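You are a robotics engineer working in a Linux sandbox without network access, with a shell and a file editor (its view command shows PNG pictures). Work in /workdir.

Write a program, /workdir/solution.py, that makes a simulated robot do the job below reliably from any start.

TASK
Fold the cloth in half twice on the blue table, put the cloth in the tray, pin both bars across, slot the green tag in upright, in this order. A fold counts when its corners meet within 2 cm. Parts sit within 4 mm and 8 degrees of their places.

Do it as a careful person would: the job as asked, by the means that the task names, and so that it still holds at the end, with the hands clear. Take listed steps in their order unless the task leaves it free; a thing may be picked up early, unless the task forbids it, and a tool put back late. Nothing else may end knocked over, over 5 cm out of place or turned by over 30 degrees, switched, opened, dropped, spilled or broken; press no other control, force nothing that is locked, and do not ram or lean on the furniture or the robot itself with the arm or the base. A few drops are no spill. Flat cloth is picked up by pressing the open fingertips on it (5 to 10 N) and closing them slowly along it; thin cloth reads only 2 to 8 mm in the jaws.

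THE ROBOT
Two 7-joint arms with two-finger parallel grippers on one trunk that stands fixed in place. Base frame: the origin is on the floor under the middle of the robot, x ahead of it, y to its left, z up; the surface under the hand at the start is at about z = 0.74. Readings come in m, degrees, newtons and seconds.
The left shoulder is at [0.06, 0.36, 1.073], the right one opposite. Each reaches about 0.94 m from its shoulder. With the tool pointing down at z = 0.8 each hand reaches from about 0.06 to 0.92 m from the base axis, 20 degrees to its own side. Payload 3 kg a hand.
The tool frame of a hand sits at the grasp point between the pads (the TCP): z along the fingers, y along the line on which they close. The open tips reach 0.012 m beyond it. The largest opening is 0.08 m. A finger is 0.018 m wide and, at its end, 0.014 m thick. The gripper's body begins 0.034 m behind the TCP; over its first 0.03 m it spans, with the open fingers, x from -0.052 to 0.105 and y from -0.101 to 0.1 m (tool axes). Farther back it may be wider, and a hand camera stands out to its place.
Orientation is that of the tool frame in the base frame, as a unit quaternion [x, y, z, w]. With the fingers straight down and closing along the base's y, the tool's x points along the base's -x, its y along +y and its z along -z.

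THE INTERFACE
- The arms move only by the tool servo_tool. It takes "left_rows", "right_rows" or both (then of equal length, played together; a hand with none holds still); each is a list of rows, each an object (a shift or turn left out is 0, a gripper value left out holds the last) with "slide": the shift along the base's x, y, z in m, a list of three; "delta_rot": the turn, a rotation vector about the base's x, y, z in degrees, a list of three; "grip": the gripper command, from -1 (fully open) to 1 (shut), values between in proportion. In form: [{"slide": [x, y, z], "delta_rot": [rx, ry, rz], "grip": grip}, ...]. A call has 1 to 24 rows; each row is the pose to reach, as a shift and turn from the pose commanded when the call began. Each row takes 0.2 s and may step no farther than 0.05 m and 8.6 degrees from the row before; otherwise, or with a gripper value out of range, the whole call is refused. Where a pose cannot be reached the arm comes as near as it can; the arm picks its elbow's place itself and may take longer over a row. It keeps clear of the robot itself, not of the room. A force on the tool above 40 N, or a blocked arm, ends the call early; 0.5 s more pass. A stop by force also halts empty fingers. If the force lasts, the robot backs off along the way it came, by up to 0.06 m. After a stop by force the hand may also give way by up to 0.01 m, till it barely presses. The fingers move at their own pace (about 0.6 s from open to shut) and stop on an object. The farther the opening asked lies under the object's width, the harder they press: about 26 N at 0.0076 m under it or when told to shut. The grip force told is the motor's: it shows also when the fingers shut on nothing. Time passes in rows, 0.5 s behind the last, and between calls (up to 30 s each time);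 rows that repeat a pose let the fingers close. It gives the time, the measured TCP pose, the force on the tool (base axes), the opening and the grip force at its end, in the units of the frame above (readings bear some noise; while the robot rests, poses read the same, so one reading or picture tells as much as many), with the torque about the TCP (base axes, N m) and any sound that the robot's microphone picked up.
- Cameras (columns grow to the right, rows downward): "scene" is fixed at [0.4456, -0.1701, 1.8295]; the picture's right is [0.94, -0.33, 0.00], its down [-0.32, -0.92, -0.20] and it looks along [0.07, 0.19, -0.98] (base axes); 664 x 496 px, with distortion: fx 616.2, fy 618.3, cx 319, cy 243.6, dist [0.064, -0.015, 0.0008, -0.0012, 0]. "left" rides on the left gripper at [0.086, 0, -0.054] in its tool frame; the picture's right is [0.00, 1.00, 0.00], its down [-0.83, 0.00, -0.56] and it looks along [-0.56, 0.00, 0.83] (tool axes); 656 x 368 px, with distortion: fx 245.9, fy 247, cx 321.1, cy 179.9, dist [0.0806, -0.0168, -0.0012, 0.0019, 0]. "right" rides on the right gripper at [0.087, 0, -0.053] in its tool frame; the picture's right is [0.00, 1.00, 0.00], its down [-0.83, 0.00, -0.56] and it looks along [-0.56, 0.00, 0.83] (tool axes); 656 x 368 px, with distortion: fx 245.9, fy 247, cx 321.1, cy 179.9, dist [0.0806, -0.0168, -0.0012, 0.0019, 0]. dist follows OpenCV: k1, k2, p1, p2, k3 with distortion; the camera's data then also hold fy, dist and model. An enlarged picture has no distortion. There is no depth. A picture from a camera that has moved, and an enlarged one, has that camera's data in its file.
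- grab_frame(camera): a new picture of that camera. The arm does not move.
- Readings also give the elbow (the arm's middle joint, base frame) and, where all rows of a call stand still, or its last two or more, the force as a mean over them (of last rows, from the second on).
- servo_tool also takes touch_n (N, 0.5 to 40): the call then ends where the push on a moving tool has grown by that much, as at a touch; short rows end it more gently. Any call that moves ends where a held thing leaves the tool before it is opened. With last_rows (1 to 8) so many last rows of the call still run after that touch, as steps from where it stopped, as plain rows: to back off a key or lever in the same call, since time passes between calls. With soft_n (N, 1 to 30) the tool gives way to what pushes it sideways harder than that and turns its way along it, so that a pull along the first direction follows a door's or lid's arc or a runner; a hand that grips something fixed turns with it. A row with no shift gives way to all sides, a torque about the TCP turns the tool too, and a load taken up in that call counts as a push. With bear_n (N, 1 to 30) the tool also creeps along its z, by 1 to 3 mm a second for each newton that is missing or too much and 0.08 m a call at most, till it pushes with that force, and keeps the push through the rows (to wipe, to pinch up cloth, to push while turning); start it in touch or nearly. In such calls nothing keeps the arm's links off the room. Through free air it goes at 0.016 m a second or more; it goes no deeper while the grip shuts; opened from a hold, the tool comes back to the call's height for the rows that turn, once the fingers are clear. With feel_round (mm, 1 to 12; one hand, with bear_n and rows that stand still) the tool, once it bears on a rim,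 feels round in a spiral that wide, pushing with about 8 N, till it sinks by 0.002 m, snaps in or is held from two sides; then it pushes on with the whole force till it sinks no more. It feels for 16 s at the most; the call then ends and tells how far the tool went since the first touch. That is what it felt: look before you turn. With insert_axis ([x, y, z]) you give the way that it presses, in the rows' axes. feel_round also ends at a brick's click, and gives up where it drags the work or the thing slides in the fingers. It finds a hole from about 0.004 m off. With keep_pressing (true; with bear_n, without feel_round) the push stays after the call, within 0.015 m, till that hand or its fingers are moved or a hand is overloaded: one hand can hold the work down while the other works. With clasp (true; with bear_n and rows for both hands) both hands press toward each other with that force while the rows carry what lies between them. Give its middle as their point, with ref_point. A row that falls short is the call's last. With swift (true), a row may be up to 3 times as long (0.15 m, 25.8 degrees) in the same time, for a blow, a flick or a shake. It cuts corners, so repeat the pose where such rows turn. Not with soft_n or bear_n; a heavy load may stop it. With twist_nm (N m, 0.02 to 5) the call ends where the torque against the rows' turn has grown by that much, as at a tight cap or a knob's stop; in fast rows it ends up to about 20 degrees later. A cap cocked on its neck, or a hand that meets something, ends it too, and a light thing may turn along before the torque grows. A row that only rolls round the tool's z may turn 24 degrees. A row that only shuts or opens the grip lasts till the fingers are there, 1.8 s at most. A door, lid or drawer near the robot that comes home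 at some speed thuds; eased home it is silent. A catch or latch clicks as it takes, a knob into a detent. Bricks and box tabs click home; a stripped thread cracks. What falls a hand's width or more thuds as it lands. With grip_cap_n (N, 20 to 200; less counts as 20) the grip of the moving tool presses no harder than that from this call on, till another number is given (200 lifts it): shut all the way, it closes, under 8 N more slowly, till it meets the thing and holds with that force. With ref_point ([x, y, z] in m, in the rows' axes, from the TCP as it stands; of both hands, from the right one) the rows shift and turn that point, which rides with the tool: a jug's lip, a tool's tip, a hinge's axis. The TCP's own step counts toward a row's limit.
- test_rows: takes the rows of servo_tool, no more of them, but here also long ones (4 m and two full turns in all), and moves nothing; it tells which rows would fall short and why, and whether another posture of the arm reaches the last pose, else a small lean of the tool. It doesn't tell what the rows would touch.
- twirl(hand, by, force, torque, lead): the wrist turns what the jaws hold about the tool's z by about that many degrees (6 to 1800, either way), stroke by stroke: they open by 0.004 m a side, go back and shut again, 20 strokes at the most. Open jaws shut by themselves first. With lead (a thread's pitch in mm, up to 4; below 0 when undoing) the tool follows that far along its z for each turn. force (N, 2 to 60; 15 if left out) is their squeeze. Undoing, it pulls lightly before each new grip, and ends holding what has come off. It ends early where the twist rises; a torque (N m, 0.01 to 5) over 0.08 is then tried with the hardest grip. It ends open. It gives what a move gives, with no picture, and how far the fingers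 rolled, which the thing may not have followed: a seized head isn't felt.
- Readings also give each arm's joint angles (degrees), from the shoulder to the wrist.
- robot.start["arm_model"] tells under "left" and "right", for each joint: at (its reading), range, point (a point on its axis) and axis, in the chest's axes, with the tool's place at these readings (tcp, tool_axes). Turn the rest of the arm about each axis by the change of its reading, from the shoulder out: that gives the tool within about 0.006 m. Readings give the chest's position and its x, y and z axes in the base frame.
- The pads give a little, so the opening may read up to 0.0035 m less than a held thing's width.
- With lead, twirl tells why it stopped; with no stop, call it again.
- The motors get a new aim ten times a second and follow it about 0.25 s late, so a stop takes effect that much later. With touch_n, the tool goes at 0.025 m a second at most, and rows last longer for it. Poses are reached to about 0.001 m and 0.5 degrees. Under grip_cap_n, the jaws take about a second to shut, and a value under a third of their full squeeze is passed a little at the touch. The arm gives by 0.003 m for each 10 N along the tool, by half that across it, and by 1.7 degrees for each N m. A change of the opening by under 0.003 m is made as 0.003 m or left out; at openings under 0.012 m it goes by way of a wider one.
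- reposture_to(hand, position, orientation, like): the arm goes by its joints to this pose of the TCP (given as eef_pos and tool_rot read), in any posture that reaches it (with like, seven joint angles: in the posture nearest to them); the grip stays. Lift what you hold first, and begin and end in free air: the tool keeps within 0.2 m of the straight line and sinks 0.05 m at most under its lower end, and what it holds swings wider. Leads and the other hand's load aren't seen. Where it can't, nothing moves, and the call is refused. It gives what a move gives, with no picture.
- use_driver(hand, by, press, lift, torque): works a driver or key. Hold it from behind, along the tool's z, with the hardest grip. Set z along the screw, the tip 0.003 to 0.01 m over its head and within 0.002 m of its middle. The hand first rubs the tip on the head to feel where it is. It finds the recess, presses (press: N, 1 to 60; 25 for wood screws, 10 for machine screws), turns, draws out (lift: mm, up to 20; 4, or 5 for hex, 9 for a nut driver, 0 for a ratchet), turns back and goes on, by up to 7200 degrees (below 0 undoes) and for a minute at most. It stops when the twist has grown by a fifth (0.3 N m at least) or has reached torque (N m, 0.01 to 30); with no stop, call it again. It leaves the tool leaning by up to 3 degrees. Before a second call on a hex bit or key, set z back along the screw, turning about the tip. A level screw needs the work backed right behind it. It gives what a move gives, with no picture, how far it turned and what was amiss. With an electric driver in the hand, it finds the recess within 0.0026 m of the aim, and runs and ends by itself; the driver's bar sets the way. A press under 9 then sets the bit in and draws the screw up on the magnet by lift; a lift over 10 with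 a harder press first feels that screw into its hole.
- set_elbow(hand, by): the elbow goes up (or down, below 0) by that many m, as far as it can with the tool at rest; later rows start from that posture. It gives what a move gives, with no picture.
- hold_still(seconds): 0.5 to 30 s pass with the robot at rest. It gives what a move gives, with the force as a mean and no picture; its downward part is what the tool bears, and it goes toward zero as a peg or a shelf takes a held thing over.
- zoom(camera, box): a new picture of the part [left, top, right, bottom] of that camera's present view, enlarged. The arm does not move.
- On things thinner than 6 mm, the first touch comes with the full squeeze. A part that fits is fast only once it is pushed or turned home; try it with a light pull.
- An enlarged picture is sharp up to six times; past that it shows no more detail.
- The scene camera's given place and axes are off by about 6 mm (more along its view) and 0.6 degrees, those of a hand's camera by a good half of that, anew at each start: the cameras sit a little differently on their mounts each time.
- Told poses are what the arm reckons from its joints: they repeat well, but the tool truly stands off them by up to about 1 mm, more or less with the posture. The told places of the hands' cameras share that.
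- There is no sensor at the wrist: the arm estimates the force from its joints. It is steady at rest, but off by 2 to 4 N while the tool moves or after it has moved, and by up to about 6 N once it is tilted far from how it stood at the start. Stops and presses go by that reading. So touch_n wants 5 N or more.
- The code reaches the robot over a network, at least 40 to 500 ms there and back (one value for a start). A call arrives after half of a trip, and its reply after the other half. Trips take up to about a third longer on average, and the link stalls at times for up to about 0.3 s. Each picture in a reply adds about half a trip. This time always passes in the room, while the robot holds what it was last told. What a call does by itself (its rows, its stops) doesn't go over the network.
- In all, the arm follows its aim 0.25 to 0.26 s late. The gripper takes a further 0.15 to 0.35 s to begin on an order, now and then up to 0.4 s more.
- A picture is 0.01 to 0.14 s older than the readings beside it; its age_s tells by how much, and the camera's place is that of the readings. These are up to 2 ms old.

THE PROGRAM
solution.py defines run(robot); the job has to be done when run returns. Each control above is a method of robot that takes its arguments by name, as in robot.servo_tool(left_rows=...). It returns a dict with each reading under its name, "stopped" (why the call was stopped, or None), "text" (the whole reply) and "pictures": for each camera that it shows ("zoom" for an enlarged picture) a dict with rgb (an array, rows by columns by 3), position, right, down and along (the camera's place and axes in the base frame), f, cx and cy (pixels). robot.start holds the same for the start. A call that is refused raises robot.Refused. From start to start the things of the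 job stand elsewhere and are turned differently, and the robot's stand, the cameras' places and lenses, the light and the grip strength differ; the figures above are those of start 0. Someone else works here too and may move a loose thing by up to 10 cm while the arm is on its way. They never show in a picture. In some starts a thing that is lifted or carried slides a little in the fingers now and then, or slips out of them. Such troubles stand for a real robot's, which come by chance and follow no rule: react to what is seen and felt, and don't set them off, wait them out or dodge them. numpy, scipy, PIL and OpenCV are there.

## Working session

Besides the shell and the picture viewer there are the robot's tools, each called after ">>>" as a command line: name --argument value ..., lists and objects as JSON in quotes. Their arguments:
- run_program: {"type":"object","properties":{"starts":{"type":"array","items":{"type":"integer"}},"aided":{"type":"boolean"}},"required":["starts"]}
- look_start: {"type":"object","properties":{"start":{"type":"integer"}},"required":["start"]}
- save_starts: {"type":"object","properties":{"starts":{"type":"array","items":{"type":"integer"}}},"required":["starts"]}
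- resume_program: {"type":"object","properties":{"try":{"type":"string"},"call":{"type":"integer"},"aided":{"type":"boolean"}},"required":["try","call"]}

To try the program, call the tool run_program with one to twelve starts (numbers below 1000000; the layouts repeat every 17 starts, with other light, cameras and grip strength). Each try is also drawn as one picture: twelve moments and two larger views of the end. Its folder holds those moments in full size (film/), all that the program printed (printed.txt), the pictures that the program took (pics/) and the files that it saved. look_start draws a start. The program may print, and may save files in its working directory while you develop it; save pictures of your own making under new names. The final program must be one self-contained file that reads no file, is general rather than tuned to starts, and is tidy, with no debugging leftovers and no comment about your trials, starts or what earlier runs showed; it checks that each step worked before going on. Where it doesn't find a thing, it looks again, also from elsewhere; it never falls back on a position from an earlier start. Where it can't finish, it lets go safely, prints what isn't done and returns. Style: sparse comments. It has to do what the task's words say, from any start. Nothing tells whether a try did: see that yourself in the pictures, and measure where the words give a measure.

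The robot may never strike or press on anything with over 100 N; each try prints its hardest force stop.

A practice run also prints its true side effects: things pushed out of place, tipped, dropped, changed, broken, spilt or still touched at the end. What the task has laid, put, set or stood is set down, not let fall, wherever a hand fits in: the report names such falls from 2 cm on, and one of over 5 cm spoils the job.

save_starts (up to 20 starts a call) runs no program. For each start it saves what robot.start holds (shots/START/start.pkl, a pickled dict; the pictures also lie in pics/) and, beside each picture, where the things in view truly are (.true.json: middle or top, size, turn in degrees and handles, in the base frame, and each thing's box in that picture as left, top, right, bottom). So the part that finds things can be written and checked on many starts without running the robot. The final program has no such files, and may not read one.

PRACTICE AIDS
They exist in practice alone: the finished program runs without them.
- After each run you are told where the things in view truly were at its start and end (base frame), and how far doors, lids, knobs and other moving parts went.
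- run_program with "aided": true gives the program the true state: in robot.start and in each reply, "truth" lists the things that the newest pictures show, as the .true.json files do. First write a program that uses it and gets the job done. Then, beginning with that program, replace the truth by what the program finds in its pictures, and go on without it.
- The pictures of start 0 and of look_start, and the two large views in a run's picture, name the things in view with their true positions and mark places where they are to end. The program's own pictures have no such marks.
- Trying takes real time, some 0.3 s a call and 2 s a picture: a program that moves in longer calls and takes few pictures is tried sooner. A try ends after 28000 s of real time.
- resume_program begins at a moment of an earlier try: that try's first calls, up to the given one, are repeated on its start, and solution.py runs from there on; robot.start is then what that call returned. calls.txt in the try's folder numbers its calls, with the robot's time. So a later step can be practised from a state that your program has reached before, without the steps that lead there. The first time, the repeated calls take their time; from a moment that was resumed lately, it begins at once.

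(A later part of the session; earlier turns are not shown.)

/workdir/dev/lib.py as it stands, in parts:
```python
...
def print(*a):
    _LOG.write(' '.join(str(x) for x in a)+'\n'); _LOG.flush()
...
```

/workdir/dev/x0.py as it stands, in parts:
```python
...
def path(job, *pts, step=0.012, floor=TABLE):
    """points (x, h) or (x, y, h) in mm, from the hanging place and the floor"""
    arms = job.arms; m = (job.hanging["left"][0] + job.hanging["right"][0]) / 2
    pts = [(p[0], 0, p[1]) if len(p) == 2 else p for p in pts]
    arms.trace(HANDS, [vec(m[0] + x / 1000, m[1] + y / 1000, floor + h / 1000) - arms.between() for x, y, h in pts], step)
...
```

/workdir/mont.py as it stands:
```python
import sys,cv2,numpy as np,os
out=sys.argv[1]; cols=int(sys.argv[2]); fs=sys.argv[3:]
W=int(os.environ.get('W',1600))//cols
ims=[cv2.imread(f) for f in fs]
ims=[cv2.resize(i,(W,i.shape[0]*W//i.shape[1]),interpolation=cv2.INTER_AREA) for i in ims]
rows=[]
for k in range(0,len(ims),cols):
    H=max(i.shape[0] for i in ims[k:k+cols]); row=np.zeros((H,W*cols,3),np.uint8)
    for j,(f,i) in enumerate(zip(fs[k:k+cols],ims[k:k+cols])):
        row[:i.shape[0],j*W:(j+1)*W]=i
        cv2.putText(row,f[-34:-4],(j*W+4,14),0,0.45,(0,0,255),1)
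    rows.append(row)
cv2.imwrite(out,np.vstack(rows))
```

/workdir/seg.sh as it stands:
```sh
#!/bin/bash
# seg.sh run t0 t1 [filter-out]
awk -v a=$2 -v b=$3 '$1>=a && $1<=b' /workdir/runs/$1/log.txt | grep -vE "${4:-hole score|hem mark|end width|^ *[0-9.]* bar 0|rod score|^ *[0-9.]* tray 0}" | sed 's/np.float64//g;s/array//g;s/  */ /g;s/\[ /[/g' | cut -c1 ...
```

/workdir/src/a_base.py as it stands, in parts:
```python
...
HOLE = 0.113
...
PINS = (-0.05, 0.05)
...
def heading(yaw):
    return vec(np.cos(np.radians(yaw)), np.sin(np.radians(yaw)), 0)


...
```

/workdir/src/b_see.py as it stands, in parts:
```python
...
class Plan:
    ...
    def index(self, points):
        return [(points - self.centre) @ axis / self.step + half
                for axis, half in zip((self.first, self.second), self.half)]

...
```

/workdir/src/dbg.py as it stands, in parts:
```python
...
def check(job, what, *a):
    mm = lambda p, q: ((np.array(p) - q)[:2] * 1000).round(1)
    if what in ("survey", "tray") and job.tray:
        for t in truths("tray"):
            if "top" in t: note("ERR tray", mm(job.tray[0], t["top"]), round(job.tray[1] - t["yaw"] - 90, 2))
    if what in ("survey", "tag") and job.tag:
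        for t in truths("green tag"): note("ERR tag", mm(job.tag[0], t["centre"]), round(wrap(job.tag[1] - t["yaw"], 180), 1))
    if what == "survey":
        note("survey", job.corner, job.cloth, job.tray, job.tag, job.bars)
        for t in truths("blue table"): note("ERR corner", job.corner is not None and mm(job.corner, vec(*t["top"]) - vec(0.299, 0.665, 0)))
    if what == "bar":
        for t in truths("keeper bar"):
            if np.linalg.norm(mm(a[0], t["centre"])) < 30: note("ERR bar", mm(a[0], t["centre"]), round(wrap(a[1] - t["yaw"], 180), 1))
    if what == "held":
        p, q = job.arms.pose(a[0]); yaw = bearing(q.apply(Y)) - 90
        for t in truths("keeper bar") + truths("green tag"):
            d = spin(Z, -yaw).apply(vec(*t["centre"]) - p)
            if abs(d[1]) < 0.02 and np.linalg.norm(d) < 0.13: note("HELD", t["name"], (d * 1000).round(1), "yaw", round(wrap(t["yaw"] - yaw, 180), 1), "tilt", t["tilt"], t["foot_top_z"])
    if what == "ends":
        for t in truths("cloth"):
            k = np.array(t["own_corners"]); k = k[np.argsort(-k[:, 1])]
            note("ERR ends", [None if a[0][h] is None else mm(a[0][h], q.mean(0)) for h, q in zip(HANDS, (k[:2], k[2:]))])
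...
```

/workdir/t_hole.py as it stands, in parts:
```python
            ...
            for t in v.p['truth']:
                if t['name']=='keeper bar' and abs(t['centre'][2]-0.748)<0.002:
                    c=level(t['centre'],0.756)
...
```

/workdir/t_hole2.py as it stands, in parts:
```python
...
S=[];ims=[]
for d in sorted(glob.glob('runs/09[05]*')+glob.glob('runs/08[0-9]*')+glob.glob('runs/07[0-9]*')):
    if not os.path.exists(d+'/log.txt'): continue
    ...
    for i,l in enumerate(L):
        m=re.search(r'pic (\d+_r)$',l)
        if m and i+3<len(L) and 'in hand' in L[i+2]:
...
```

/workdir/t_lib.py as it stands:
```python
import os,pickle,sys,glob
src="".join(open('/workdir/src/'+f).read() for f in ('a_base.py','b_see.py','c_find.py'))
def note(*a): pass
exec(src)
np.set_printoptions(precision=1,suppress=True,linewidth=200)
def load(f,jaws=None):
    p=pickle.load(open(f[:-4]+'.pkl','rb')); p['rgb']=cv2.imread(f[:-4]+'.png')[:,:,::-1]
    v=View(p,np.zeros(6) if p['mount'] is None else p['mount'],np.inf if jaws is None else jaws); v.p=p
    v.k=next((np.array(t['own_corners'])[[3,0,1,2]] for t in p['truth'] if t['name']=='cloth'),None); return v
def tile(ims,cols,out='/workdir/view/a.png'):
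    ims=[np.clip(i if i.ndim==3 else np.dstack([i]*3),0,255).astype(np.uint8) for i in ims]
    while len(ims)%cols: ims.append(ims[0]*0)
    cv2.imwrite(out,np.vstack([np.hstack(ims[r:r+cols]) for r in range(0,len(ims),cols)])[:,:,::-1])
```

```bash
cd /workdir && cat > t_pin.py <<'EOF'
from t_lib import *
import re
for d in sorted(glob.glob('runs/09[0-9]*')+glob.glob('runs/08[0-9]*')+glob.glob('runs/1*')):
    if not os.path.exists(d+'/log.txt'): continue
    L=open(d+'/log.txt').read().split('\n')
    for i,l in enumerate(L):
        m=re.search(r'pic (\d+_r)$',l)
        if m and i+7<len(L) and 'in hand' in L[i+2] and any(' seat ' in x for x in L[i+3:i+8]):
            v=load(d+'/'+m[1]+'.png'); s=next(x for x in L[i+3:i+8] if ' seat ' in x)
            k=L.index(s); p=np.array(re.search(r'\[(.*?)\]',L[k-1])[1].split(),float)/1000; Fz=re.search(r'F\[.*?\]',L[k-1])[0]
            pos=v.p['poses']['right'][0]
            bar=min((t for t in v.p['truth'] if t['name']=='keeper bar'),key=lambda t:np.linalg.norm(t['centre']-pos))
            tray=[t for t in v.p['truth'] if t['name']=='tray' and 'top' in t]
            if not tray: continue
            tray=tray[0]; c=bar['centre']+p-pos; ty=tray['yaw']+90
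            e=[min(((c+s_*HOLE*heading(bar['yaw']%180)-tray['top']-q*heading(ty)-s_*HOLE*heading(ty+90))[:2]*1000 for q in PINS),key=np.linalg.norm) for s_ in (-1,1)]
            et=next((x for x in L[i::-1] if 'ERR tray' in x),'')
            print(d[5:],e[0],e[1],'z',round(float(re.search(r'\[(.*?)\]',s)[1].split()[2])),Fz,et[15:])
print(bar,tray)
EOF
python3 t_pin.py | sed 's/  */ /g'
```

```text
083_start3 [-1.8 -2.1] [ 2.2 -2.1] z -1 F[ 0 3 -1] [ 0.7 -0.1] -0.46
083_start3 [ 0.4 -0.6] [ 0.4 -0.6] z 0 F[-1 1 1] [1. 1.4] -0.44
083_start6 [ 2.8 -3.7] [-1.2 -3.7] z 20 F[-1 0 -1] [1.1 0.1] 0.29
083_start6 [ 1.3 -1.6] [ 1.3 -1.6] z 0 F[1 0 1] [1.6 0.1] -0.02
090_start43 [ 1. -1.4] [ 1. -1.4] z 0 F[ 0 -2 1] [1.3 0.4] -0.23
090_start43 [ 0.9 -1.6] [ 0.9 -1.6] z 0 F[-2 2 3] [1.5 0.1] 0.16
095_start28 [0.5 0.2] [0.5 0.2] z -1 F[0 0 2] [-1. 0.2] -0.52
095_start28 [ 0.2 -4.4] [ 0.2 -4.4] z -4 F[0 0 5] [-0.9 0.2] -0.33
095_start30 [-0.2 -1.4] [-0.2 -1.4] z 0 F[1 2 0] [ 0.1 -0.7] 0.39
095_start30 [ 1.5 -1.9] [-2.5 -1.9] z 0 F[0 0 1] [ 0.3 -1.1] 0.65
095_start46 [ 1. -2.1] [ 1. -2.1] z 0 F[1 1 2] [ 1. -1.6] 0.42
095_start46 [ 3.5 -4.3] [-0.5 -4.3] z 20 F[0 0 0] [ 1.4 -1.5] 0.65
096_start51 [0.1 0.3] [0.1 0.3] z -4 F[ 1 -1 7] [0.1 1.1] -0.54
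096_start51 [0.8 0.3] [0.8 0.3] z -4 F[ 1 -1 8] [0.3 0.5] -0.41
096_start54 [0.1 0.9] [0.1 0.9] z 0 F[-1 -1 -2] [-0.6 0.3] 0.01
096_start57 [-0.1 0.6] [-0.1 0.6] z 16 F[ 0 -1 -2] [-0.5 1.9] -0.06
096_start57 [-0.3 0.2] [-0.3 0.2] z 0 F[ 2 -1 -2] [-0.6 1. ] 0.16
096_start57 [ 2.3 -0.2] [-1.6 -0.1] z 0 F[ 1 -2 -1] [-0.4 1.4] 0.55
096_start59 [0.2 1.1] [0.2 1.1] z 0 F[ 0 -1 1] [-0. 0.9] -0.03
096_start61 [ 0.6 -1.8] [ 0.6 -1.8] z 0 F[-1 -1 0] [-1.1 -0.8] 0.75
096_start65 [ 1.4 -2.1] [ 1.4 -2.1] z 0 F[-1 1 -1] [ 1. -1.] 0.07
096_start65 [ 1.6 -3.3] [ 1.6 -3.3] z 20 F[ 0 1 -1] [ 1.1 -1.8] 0.0
096_start65 [ 0.6 -1.4] [ 0.6 -1.4] z 0 F[-1 0 0] [ 0.4 -0.5] 0.14
096_start66 [ 0.1 -0.2] [ 0.1 -0.2] z 0 F[-1 0 -1] [-0.5 1.3] -0.0
096_start66 [-1.3 -3.1] [-1.3 -3.1] z 16 F[ 1 -1 -5] [-0.1 0.9] 0.06
096_start66 [ 0. -0.4] [ 0. -0.4] z 1 F[ 0 -1 -1] [-0.1 0.4] -0.03
{'name': 'keeper bar', 'centre': [0.589, 0.213, 0.827], 'size': [0.25, 0.022, 0.016], 'yaw': 91.0, 'tilt': 0, 'foot_top_z': [0.819, 0.835]} {'name': 'tray', 'top': [0.54, 0.213, 0.744], 'size': [0.204, 0.254], 'yaw': -89.0}
```

```bash
cd /workdir && cat > t_bars.py <<'EOF'
from t_lib import *
for d in sys.argv[1:]:
    last=None
    for f in sorted(glob.glob(d+'/*_r.pkl'))[:9]:
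        p=pickle.load(open(f,'rb')); b=sorted((tuple(t['centre']),t['yaw']) for t in p['truth'] if t['name']=='keeper bar')
        if b!=last: print(f[5:],b)
        last=b
EOF
python3 t_bars.py runs/096_start66 runs/096_start65; W=120 ./seg.sh 096_start65 93 102 "hole score|hem mark|end width| bar 0|pic| mv l"; for s in 54 59 66; do grep -B3 "MISHAP.*held thing" runs/096_start$s/log.txt | grep " mv " | cut -c1-60; done
```

```text
096_start66/005_r.pkl [((0.759, -0.182, 0.748), -85.0), ((0.824, -0.206, 0.748), 93.0)]
096_start66/013_r.pkl [((0.759, -0.182, 0.748), -86.0), ((0.824, -0.206, 0.748), 93.0)]
096_start65/005_r.pkl [((0.713, -0.155, 0.748), 91.0), ((0.816, -0.103, 0.748), -80.0)]
096_start65/012_r.pkl [((0.714, -0.155, 0.748), 91.0), ((0.816, -0.103, 0.748), -80.0)]
096_start65/013_r.pkl [((0.392, -0.131, 0.748), 0.0), ((0.816, -0.103, 0.748), -80.0)]
 96.6 mv r [713.9 -239.6 821.6] w32.8 F[0 0 0] J[18 40 -9 100 17 41 -93] 
 98.1 mv r [713.3 -240. 776.8] w32.8 F[-1 1 0] J[18 45 -9 99 20 37 -95] 
 100.0 mv r [714.1 -239.7 752.5] w32.8 F[0 0 2] J[17 48 -8 98 20 36 -95] 
 101.2 mv r [714.2 -239.7 752.6] w21.6 F[-1 0 0] J[17 48 -8 98 20 36 -95] STOP stopped in row 1 (right hand): the force 
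 101.2 MISHAP lay_out_rod stopped in row 1 (right hand): the force on the tool passed its limit at 40 N (the readings ar
 412.4   mv r [ 500.8 -178.6  787.4] w0.0 F[-1  1 -2] J[ 18 
 461.3   mv l [ 418.5  504.9 1047.9] w79.9 F[2 0 0] J[-21 -2
 462.5   mv r [ 809.3 -307.4  835.5] w21.6 F[ 0 -1  0] J[  8
 465.3   mv r [647.  -15.  834.2] w0.0 F[2 0 1] J[ 34  39  -
 110.0   mv r [ 765.5 -266.4  788.5] w0.0 F[ 1  0 -2] J[  0 
 127.7   mv r [ 765.6 -267.1  795. ] w21.7 F[ 1 -1 -2] J[ -1
 129.6   mv r [ 646.5 -211.4  825.1] w0.0 F[ 1  0 -3] J[ 12 
```

```bash
cd /workdir && W=105 ./seg.sh 096_start65 596 860 "hole score|hem mark|end width| bar 0|tray 0" | sed 's/ J\[.*\]//' | awk 'NR<32 || NR>118' | head -90
```

```text
 598.4 mv l [419.2 502.8 1049.8] w80.1 F[0 0 0] w79
 600.8 mv r [419.6 -503.5 1049.8] w79.8 F[0 -2 -1] STOP settle
 605.3 mv r [544.3 174.6 1023.3] w79.8 F[0 -1 -2] 
 605.3 pic 061_r
 605.3 ERR tray [0.2 0.4] -0.06
 609.4 mv r [639.3 -1.4 941.5] w79.8 F[-1 0 0] 
 609.4 pic 062_r
 610.9 mv r [612.8 28.4 942.3] w79.8 F[0 0 -2] 
 610.9 pic 063_r
 610.9 fallen size [76. 53.]
 612.8 mv r [686.2 27.6 904. ] w79.8 F[-1 1 -1] 
 612.8 pic 064_r
 612.8 fallen size [64. 52.]
 612.8 REL tag (([0.66, 0.04, 0.74]), (-158.9624786376953)) True [([0.653, 0.038, 0.745], -68.0, 93)]
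 614.0 mv r [686. 27.6 919.5] w79.8 F[0 1 -1] 
 618.0 mv r [419.2 -504.4 1049.6] w79.8 F[-1 1 -2] 
 622.6 mv r [660.1 40.5 844.5] w0.0 F[0 0 -1] 
 624.3 mv r [659.9 40.5 774.8] w0.0 F[0 0 0] 
 626.6 mv r [659.9 40.1 759.4] w0.0 F[-1 1 0] STOP stopped in row 8 (right hand
 631.5 mv r [500.7 -148.7 752. ] w0.0 F[3 6 5] 
 634.6 mv r [501.4 -150.1 752.1] w0.0 F[4 3 7] 
 637.3 mv r [498.2 -150.2 876.6] w0.0 F[0 0 -1] 
 642.8 mv r [486.1 -150.8 938.8] w79.8 F[-2 0 -1] 
 643.7 mv r [486.3 -150.9 938.5] w79.8 F[-1 -1 -2] 
 643.7 pic 065_r
 645.6 mv r [542.3 -46.7 938.4] w79.8 F[0 0 0] 
 645.6 pic 066_r
 645.6 fallen size [71. 51.]
 647.9 mv r [663.7 -6.3 897.8] w79.8 F[-1 1 -1] 
 647.9 pic 067_r
 647.9 fallen size [57. 51.]
 730.6 pic 093_r
 730.6 fallen size [50. 51.]
 730.6 REL tag (([0.58, -0.02, 0.81]), -160.95876926156066) False [([0.62, -0.007, 0.742], -72.0, 90)]
 734.7 mv r [583.9 -22.7 915.3] w0.0 F[0 0 -1] 
 736.2 mv r [583.7 -23.3 845.4] w0.0 F[-1 0 0] 
 738.7 mv r [583.5 -23. 819.6] w0.0 F[0 -1 1] 
 742.1 mv r [498.6 -151.4 786.8] w0.0 F[0 1 -1] 
 745.2 mv r [499.1 -151.2 760.1] w0.0 F[0 0 0] 
 746.9 mv r [498.4 -151.3 879.8] w0.0 F[-1 0 -1] 
 752.4 mv r [489.4 -151.2 941.3] w80.1 F[1 -1 -1] 
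 753.3 mv r [489.4 -150.7 941.5] w80.1 F[0 0 -1] 
 753.3 pic 094_r
 755.1 mv r [546.3 -47.9 941. ] w80.1 F[0 0 -1] 
 755.1 pic 095_r
 756.7 mv r [559.4 -18.3 940.9] w80.1 F[0 0 -1] 
 756.7 pic 096_r
 756.7 fallen size [71. 51.]
 758.9 mv r [666. -6.7 901.2] w80.1 F[0 0 -2] 
 758.9 pic 097_r
 758.9 fallen size [50. 51.]
 758.9 REL tag None False [([0.62, -0.007, 0.742], -72.0, 90)]
 761.9 mv r [429.1 -151.2 1046. ] w80.1 F[0 -1 -2] 
 761.9 pic 098_r
 764.2 mv r [552.5 -34.4 941.9] w80.1 F[-1 1 0] 
 764.2 pic 099_r
 764.2 fallen size [71. 50.]
 766.4 mv r [666.3 -6.4 901.1] w80.1 F[-1 0 -2] 
 766.4 pic 100_r
 766.4 fallen size [50. 51.]
 766.4 REL tag None False [([0.62, -0.007, 0.742], -72.0, 90)]
 768.6 mv r [566.1 -17.1 941.5] w80.1 F[0 1 -2] 
 768.6 pic 101_r
 768.6 fallen size [71. 51.]
 770.7 mv r [666.5 -7.2 901.2] w80.1 F[0 1 -1] 
 770.7 pic 102_r
 770.7 fallen size [50. 51.]
 770.7 REL tag None False [([0.62, -0.007, 0.742], -72.0, 90)]
 773.6 mv r [489.5 -50.5 1114.8] w80.1 F[-2 -1 -1] 
 773.6 pic 103_r
 775.8 mv r [571.2 -14. 941.2] w80.1 F[-2 0 -1] 
 775.8 pic 104_r
 775.8 fallen size [71. 50.]
 778.1 mv r [666.3 -6.4 900.9] w80.1 F[0 2 -1] 
 778.1 pic 105_r
 778.1 fallen size [50. 51.]
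 778.1 REL tag None False [([0.62, -0.007, 0.742], -72.0, 90)]
 780.2 mv r [570.5 -10. 941.6] w80.1 F[0 1 -1] 
 780.2 pic 106_r
 780.2 fallen size [71. 51.]
 782.4 mv r [666.6 -6.5 901. ] w80.1 F[0 1 -1] 
 782.4 pic 107_r
 782.4 fallen size [49. 51.]
 782.4 REL tag None False [([0.62, -0.007, 0.742], -72.0, 90)]
 785.3 mv r [489.5 149. 1115.3] w80.1 F[0 1 -1] 
 785.3 pic 108_r
 787.8 mv r [570.3 18.8 941.4] w80.1 F[-2 -1 0] 
 787.8 pic 109_r
 787.8 fallen size [71. 51.]
 790.0 mv r [665.9 -6.8 900.5] w80.1 F[-1 0 -2] 
```

```bash
cd /workdir && python3 - <<'EOF'
import glob,pickle
last=None
for f in sorted(glob.glob('runs/096_start65/*.pkl'))[:66]:
    p=pickle.load(open(f,'rb')); b=[(t['centre'],t['tilt']) for t in p['truth'] if t['name']=='green tag']
    if b and b!=last: print(f[5:],b,[(t['centre'],t['yaw']) for t in p['truth'] if t['name']=='keeper bar']); last=b
EOF
W=105 ./seg.sh 096_start65 437 503 "hole score|hem mark|end width| bar 0|tray 0| mv l" | sed 's/ J\[.*\]//'; W=1300 python3 mont.py view/b.png 2 runs/096_start65/096_r.png runs/096_start65/097_r.png
```

```text
096_start65/001_s.pkl [([0.705, 0.03, 0.78], 0)] [([0.713, -0.155, 0.748], 91.0), ([0.816, -0.103, 0.748], -80.0)]
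096_start65/051_r.pkl [([0.653, 0.038, 0.745], 93)] [([0.496, 0.214, 0.783], 90.0), ([0.451, -0.138, 0.748], -90.0)]
096_start65/065_r.pkl [([0.62, -0.007, 0.742], 90)] [([0.495, 0.207, 0.783], 91.0), ([0.595, 0.206, 0.783], -89.0)]
 440.1 mv r [787.5 -106.9 956.4] w80.1 F[0 -1 0] 
 440.1 pic 049_r
 440.1 ERR bar [0.1 0.7] -0.4
 440.1 grip 0.05 0.1
 444.3 mv r [832.9 -201.2 825.8] w33.6 F[0 0 0] 
 445.6 mv r [832.8 -201. 780.8] w33.6 F[0 1 0] 
 447.4 mv r [833.1 -201.3 772.2] w33.6 F[-1 0 0] STOP stopped in row 5 (right han
 447.4 MISHAP <lambda> the fingers met something above the bar
 448.9 mv r [833.1 -201.4 772. ] w45.4 F[-1 0 -2] 
 450.6 mv r [832.3 -201.6 879.4] w45.4 F[0 0 -1] 
 454.3 mv r [791.1 -105.6 957. ] w80.1 F[-1 1 -1] 
 454.3 pic 050_r
 454.3 ERR bar [-0.3 0.6] -0.4
 454.3 grip 0.05 0.085
 458.6 mv r [829.4 -185.6 826.3] w32.5 F[-2 1 -1] 
 460.1 mv r [829.4 -186.3 781. ] w32.5 F[0 1 -2] 
 462.0 mv r [829.2 -186.2 756.3] w32.5 F[0 1 -2] 
 463.5 mv r [829.1 -186.3 756. ] w21.6 F[0 1 -2] 
 465.2 mv r [829.3 -186. 795.7] w21.6 F[0 0 -2] 
 468.4 mv r [508.5 -150.8 860.1] w21.3 F[-2 0 -3] 
 469.9 mv r [448.1 -226.4 796.1] w21.3 F[1 0 0] 
 470.8 mv r [448.7 -225.6 784.2] w21.3 F[1 0 -1] 
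 473.1 mv r [448.8 -226.3 760.3] w21.3 F[-2 0 -1] STOP stopped in row 7 (right ha
 474.4 mv r [448.8 -226.1 760.5] w40.3 F[0 0 0] 
 476.2 mv r [448.8 -166.1 865.3] w40.3 F[0 0 -2] 
 477.1 mv r [448.7 -166. 880.3] w40.3 F[-1 1 -1] 
 480.6 mv r [433.6 -140.8 958.1] w80.1 F[0 0 -2] 
 480.6 pic 051_r
 480.6 ERR bar [0. -0.1] -0.3
 480.6 grip 0.0 0.085
 484.6 mv r [449.5 -222.8 823.9] w33.0 F[1 1 -1] 
 486.2 mv r [450.1 -223. 779.7] w33.0 F[0 0 0] 
 488.1 mv r [450.2 -222.7 754.5] w33.0 F[-1 1 1] 
 489.2 mv r [450.2 -222.7 754.5] w21.6 F[-1 1 2] 
 489.2 pic 052_r
 489.2 in hand [1.5 -0.25 0. ]
 489.2 HELD keeper bar [84.7 -0.5 -6.5] yaw 0.2 tilt 0 [0.74, 0.756]
 491.2 mv r [450.5 -223.1 794.6] w21.6 F[-1 1 -2] 
 494.7 pic 053_l
 494.7 ERR tray [1.1 -1.8] 0.0
 499.6 mv r [449.6 -223.3 834.2] w21.6 F[-1 0 -2] 
 502.5 mv r [595.6 127.1 834.4] w21.6 F[-1 0 -2] 
 502.5 pic 054_r
 502.5 in hand [0.5 -0.25 0. ]
 502.5 HELD keeper bar [84.9 -0.6 -6.4] yaw -0.1 tilt 0 [0.82, 0.836]
```

View /workdir/view/b.png

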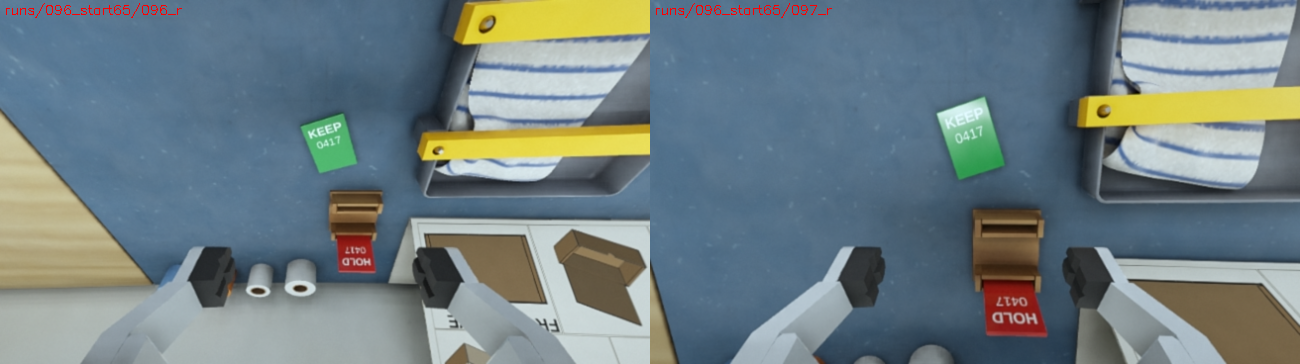

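```bash
cd /workdir && W=125 ./seg.sh 096_start59 196 246 "hole score|hem mark|end width| bar 0|tray 0| mv l|pic|ERR|rod score|in hand|HELD" | cut -c1-100 | head -34; for d in runs/096* runs/095*; do echo $d $(grep "strip miss" $d/log.txt | tail -1 | cut -c23-) $(grep "REL turned" $d/log.txt | head -1 | sed 's/.*| u/u/;s/| GAP.*//'); done
```

```text
 196.9 mv r [305.8 -182.2 780.1] w40.0 F[0 -1 2] J[29 13 -8 162 -88 0 109] 
 198.9 mv r [306.4 -182.5 755.8] w40.0 F[0 -1 1] J[-13 22 32 158 -103 14 118] 
 200.3 mv r [306.4 -182.6 755.8] w21.6 F[0 -1 1] J[-13 22 31 158 -103 13 119] 
 202.5 mv r [306. -181.8 809.5] w21.6 F[0 -1 -1] J[-17 4 39 169 -64 5 85] STOP out of reach
 202.5 STOP ["right hand out of reach, approached as far as the arm can: row 5 (row 5: the arm would
 205.7 mv r [306.2 -182.3 755.6] w21.6 F[-1 0 3] J[-15 23 33 158 -104 14 119] 
 207.1 mv r [306.1 -182.4 754.7] w33.5 F[0 -1 0] J[-15 23 33 158 -104 14 119] 
 208.4 mv r [305.9 -182.3 808.9] w33.5 F[-1 -1 0] J[-18 5 40 168 -67 6 87] STOP out of reach
 208.4 STOP ["right hand out of reach, approached as far as the arm can: row 3 (row 3: the arm would
 212.4 mv r [306.3 -182.8 880.1] w33.5 F[1 0 0] J[66 -23 -41 174 -45 26 68] 
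 213.9 mv r [376.5 -182.1 958.5] w79.9 F[0 0 0] J[75 -29 -49 156 -25 51 48] 
 213.9 MISHAP lift_strip out of reach
 216.9 mv r [376.6 -182.1 958.5] w79.9 F[1 1 0] J[76 -29 -50 156 -25 51 47] 
 219.4 mv r [376.7 -182.1 957.6] w79.9 F[0 0 1] J[27 -20 2 157 4 47 26] STOP settle
 223.3 REL strip miss [4. -3.6] yaw -1.3
 233.1 mv r [461.4 -179.9 920. ] w40.0 F[0 -2 0] J[26 -5 -2 152 -6 28 29] 
 235.2 mv r [306.4 -182.5 825.7] w40.0 F[0 -1 0] J[29 -3 0 174 -34 5 61] 
 236.8 mv r [306.1 -182.4 780.5] w40.0 F[0 -1 0] J[30 13 -10 162 -88 0 108] 
 238.8 mv r [306.2 -182. 756. ] w40.0 F[0 0 0] J[-10 22 28 158 -104 12 118] 
 240.2 mv r [306.4 -182.7 755.5] w21.6 F[0 0 0] J[-10 22 28 158 -104 12 119] 
runs/096_start51 [9.9 2.2] yaw -0.9 u 204 203 186 199 | L 138 151 179 182
runs/096_start52 [ 0.3 -3.8] yaw -0.8 u 194 197 185 195 | L 120 136 195 201
runs/096_start53 [4.8 1.9] yaw 0.8 u 198 195 190 202 | L 137 152 180 184
runs/096_start54 [ 0.5 -1.9] yaw -1.5 u 183 180 174 187 | L 152 167 194 201
runs/096_start55 [4.6 0.6] yaw 0.4 u 201 197 189 200 | L 136 151 179 182
runs/096_start57 [ 3.4 -0.6] yaw -0.0 u 201 197 190 200 | L 136 151 179 184
runs/096_start58 [4.5 2.2] yaw 1.2 u 198 195 189 200 | L 137 152 180 184
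runs/096_start59 [ 4. -3.6] yaw -1.3 u 196 196 184 195 | L 137 151 179 183
runs/096_start60 [ 7.6 -0.7] yaw -2.3 u 204 199 190 202 | L 136 152 180 184
runs/096_start61 [ 6.7 -2.6] yaw -2.2 u 205 201 185 196 | L 136 152 180 184
runs/096_start65 [ 7.8 -1.2] yaw -1.3 u 193 193 190 200 | L 136 150 178 182
runs/096_start66 [2.5 0.6] yaw -0.2 u 199 196 190 200 | L 136 151 179 183
runs/095_start25 [4.4 1.5] yaw 0.2 u 205 201 185 196 | L 134 151 179 184
runs/095_start28 [ 1.8 -2.8] yaw -0.6 u 198 194 188 199 | L 136 152 179 184
runs/095_start30 [ 6.7 -3. ] yaw -2.1 u 202 199 192 202 | L 135 150 178 182
runs/095_start31 [ 2.5 -0.6] yaw 0.2 u 200 195 190 201 | L 135 151 179 184
runs/095_start32 [ 2.1 -0.9] yaw 0.3 u 194 192 189 201 | L 136 151 179 183
runs/095_start33
runs/095_start36 [ 2.3 -0.5] yaw 0.2 u 204 199 189 200 | L 135 152 180 185
runs/095_start46 [ 3.8 -2.1] yaw -1.1 u 200 195 183 197 | L 149 163 186 190
```

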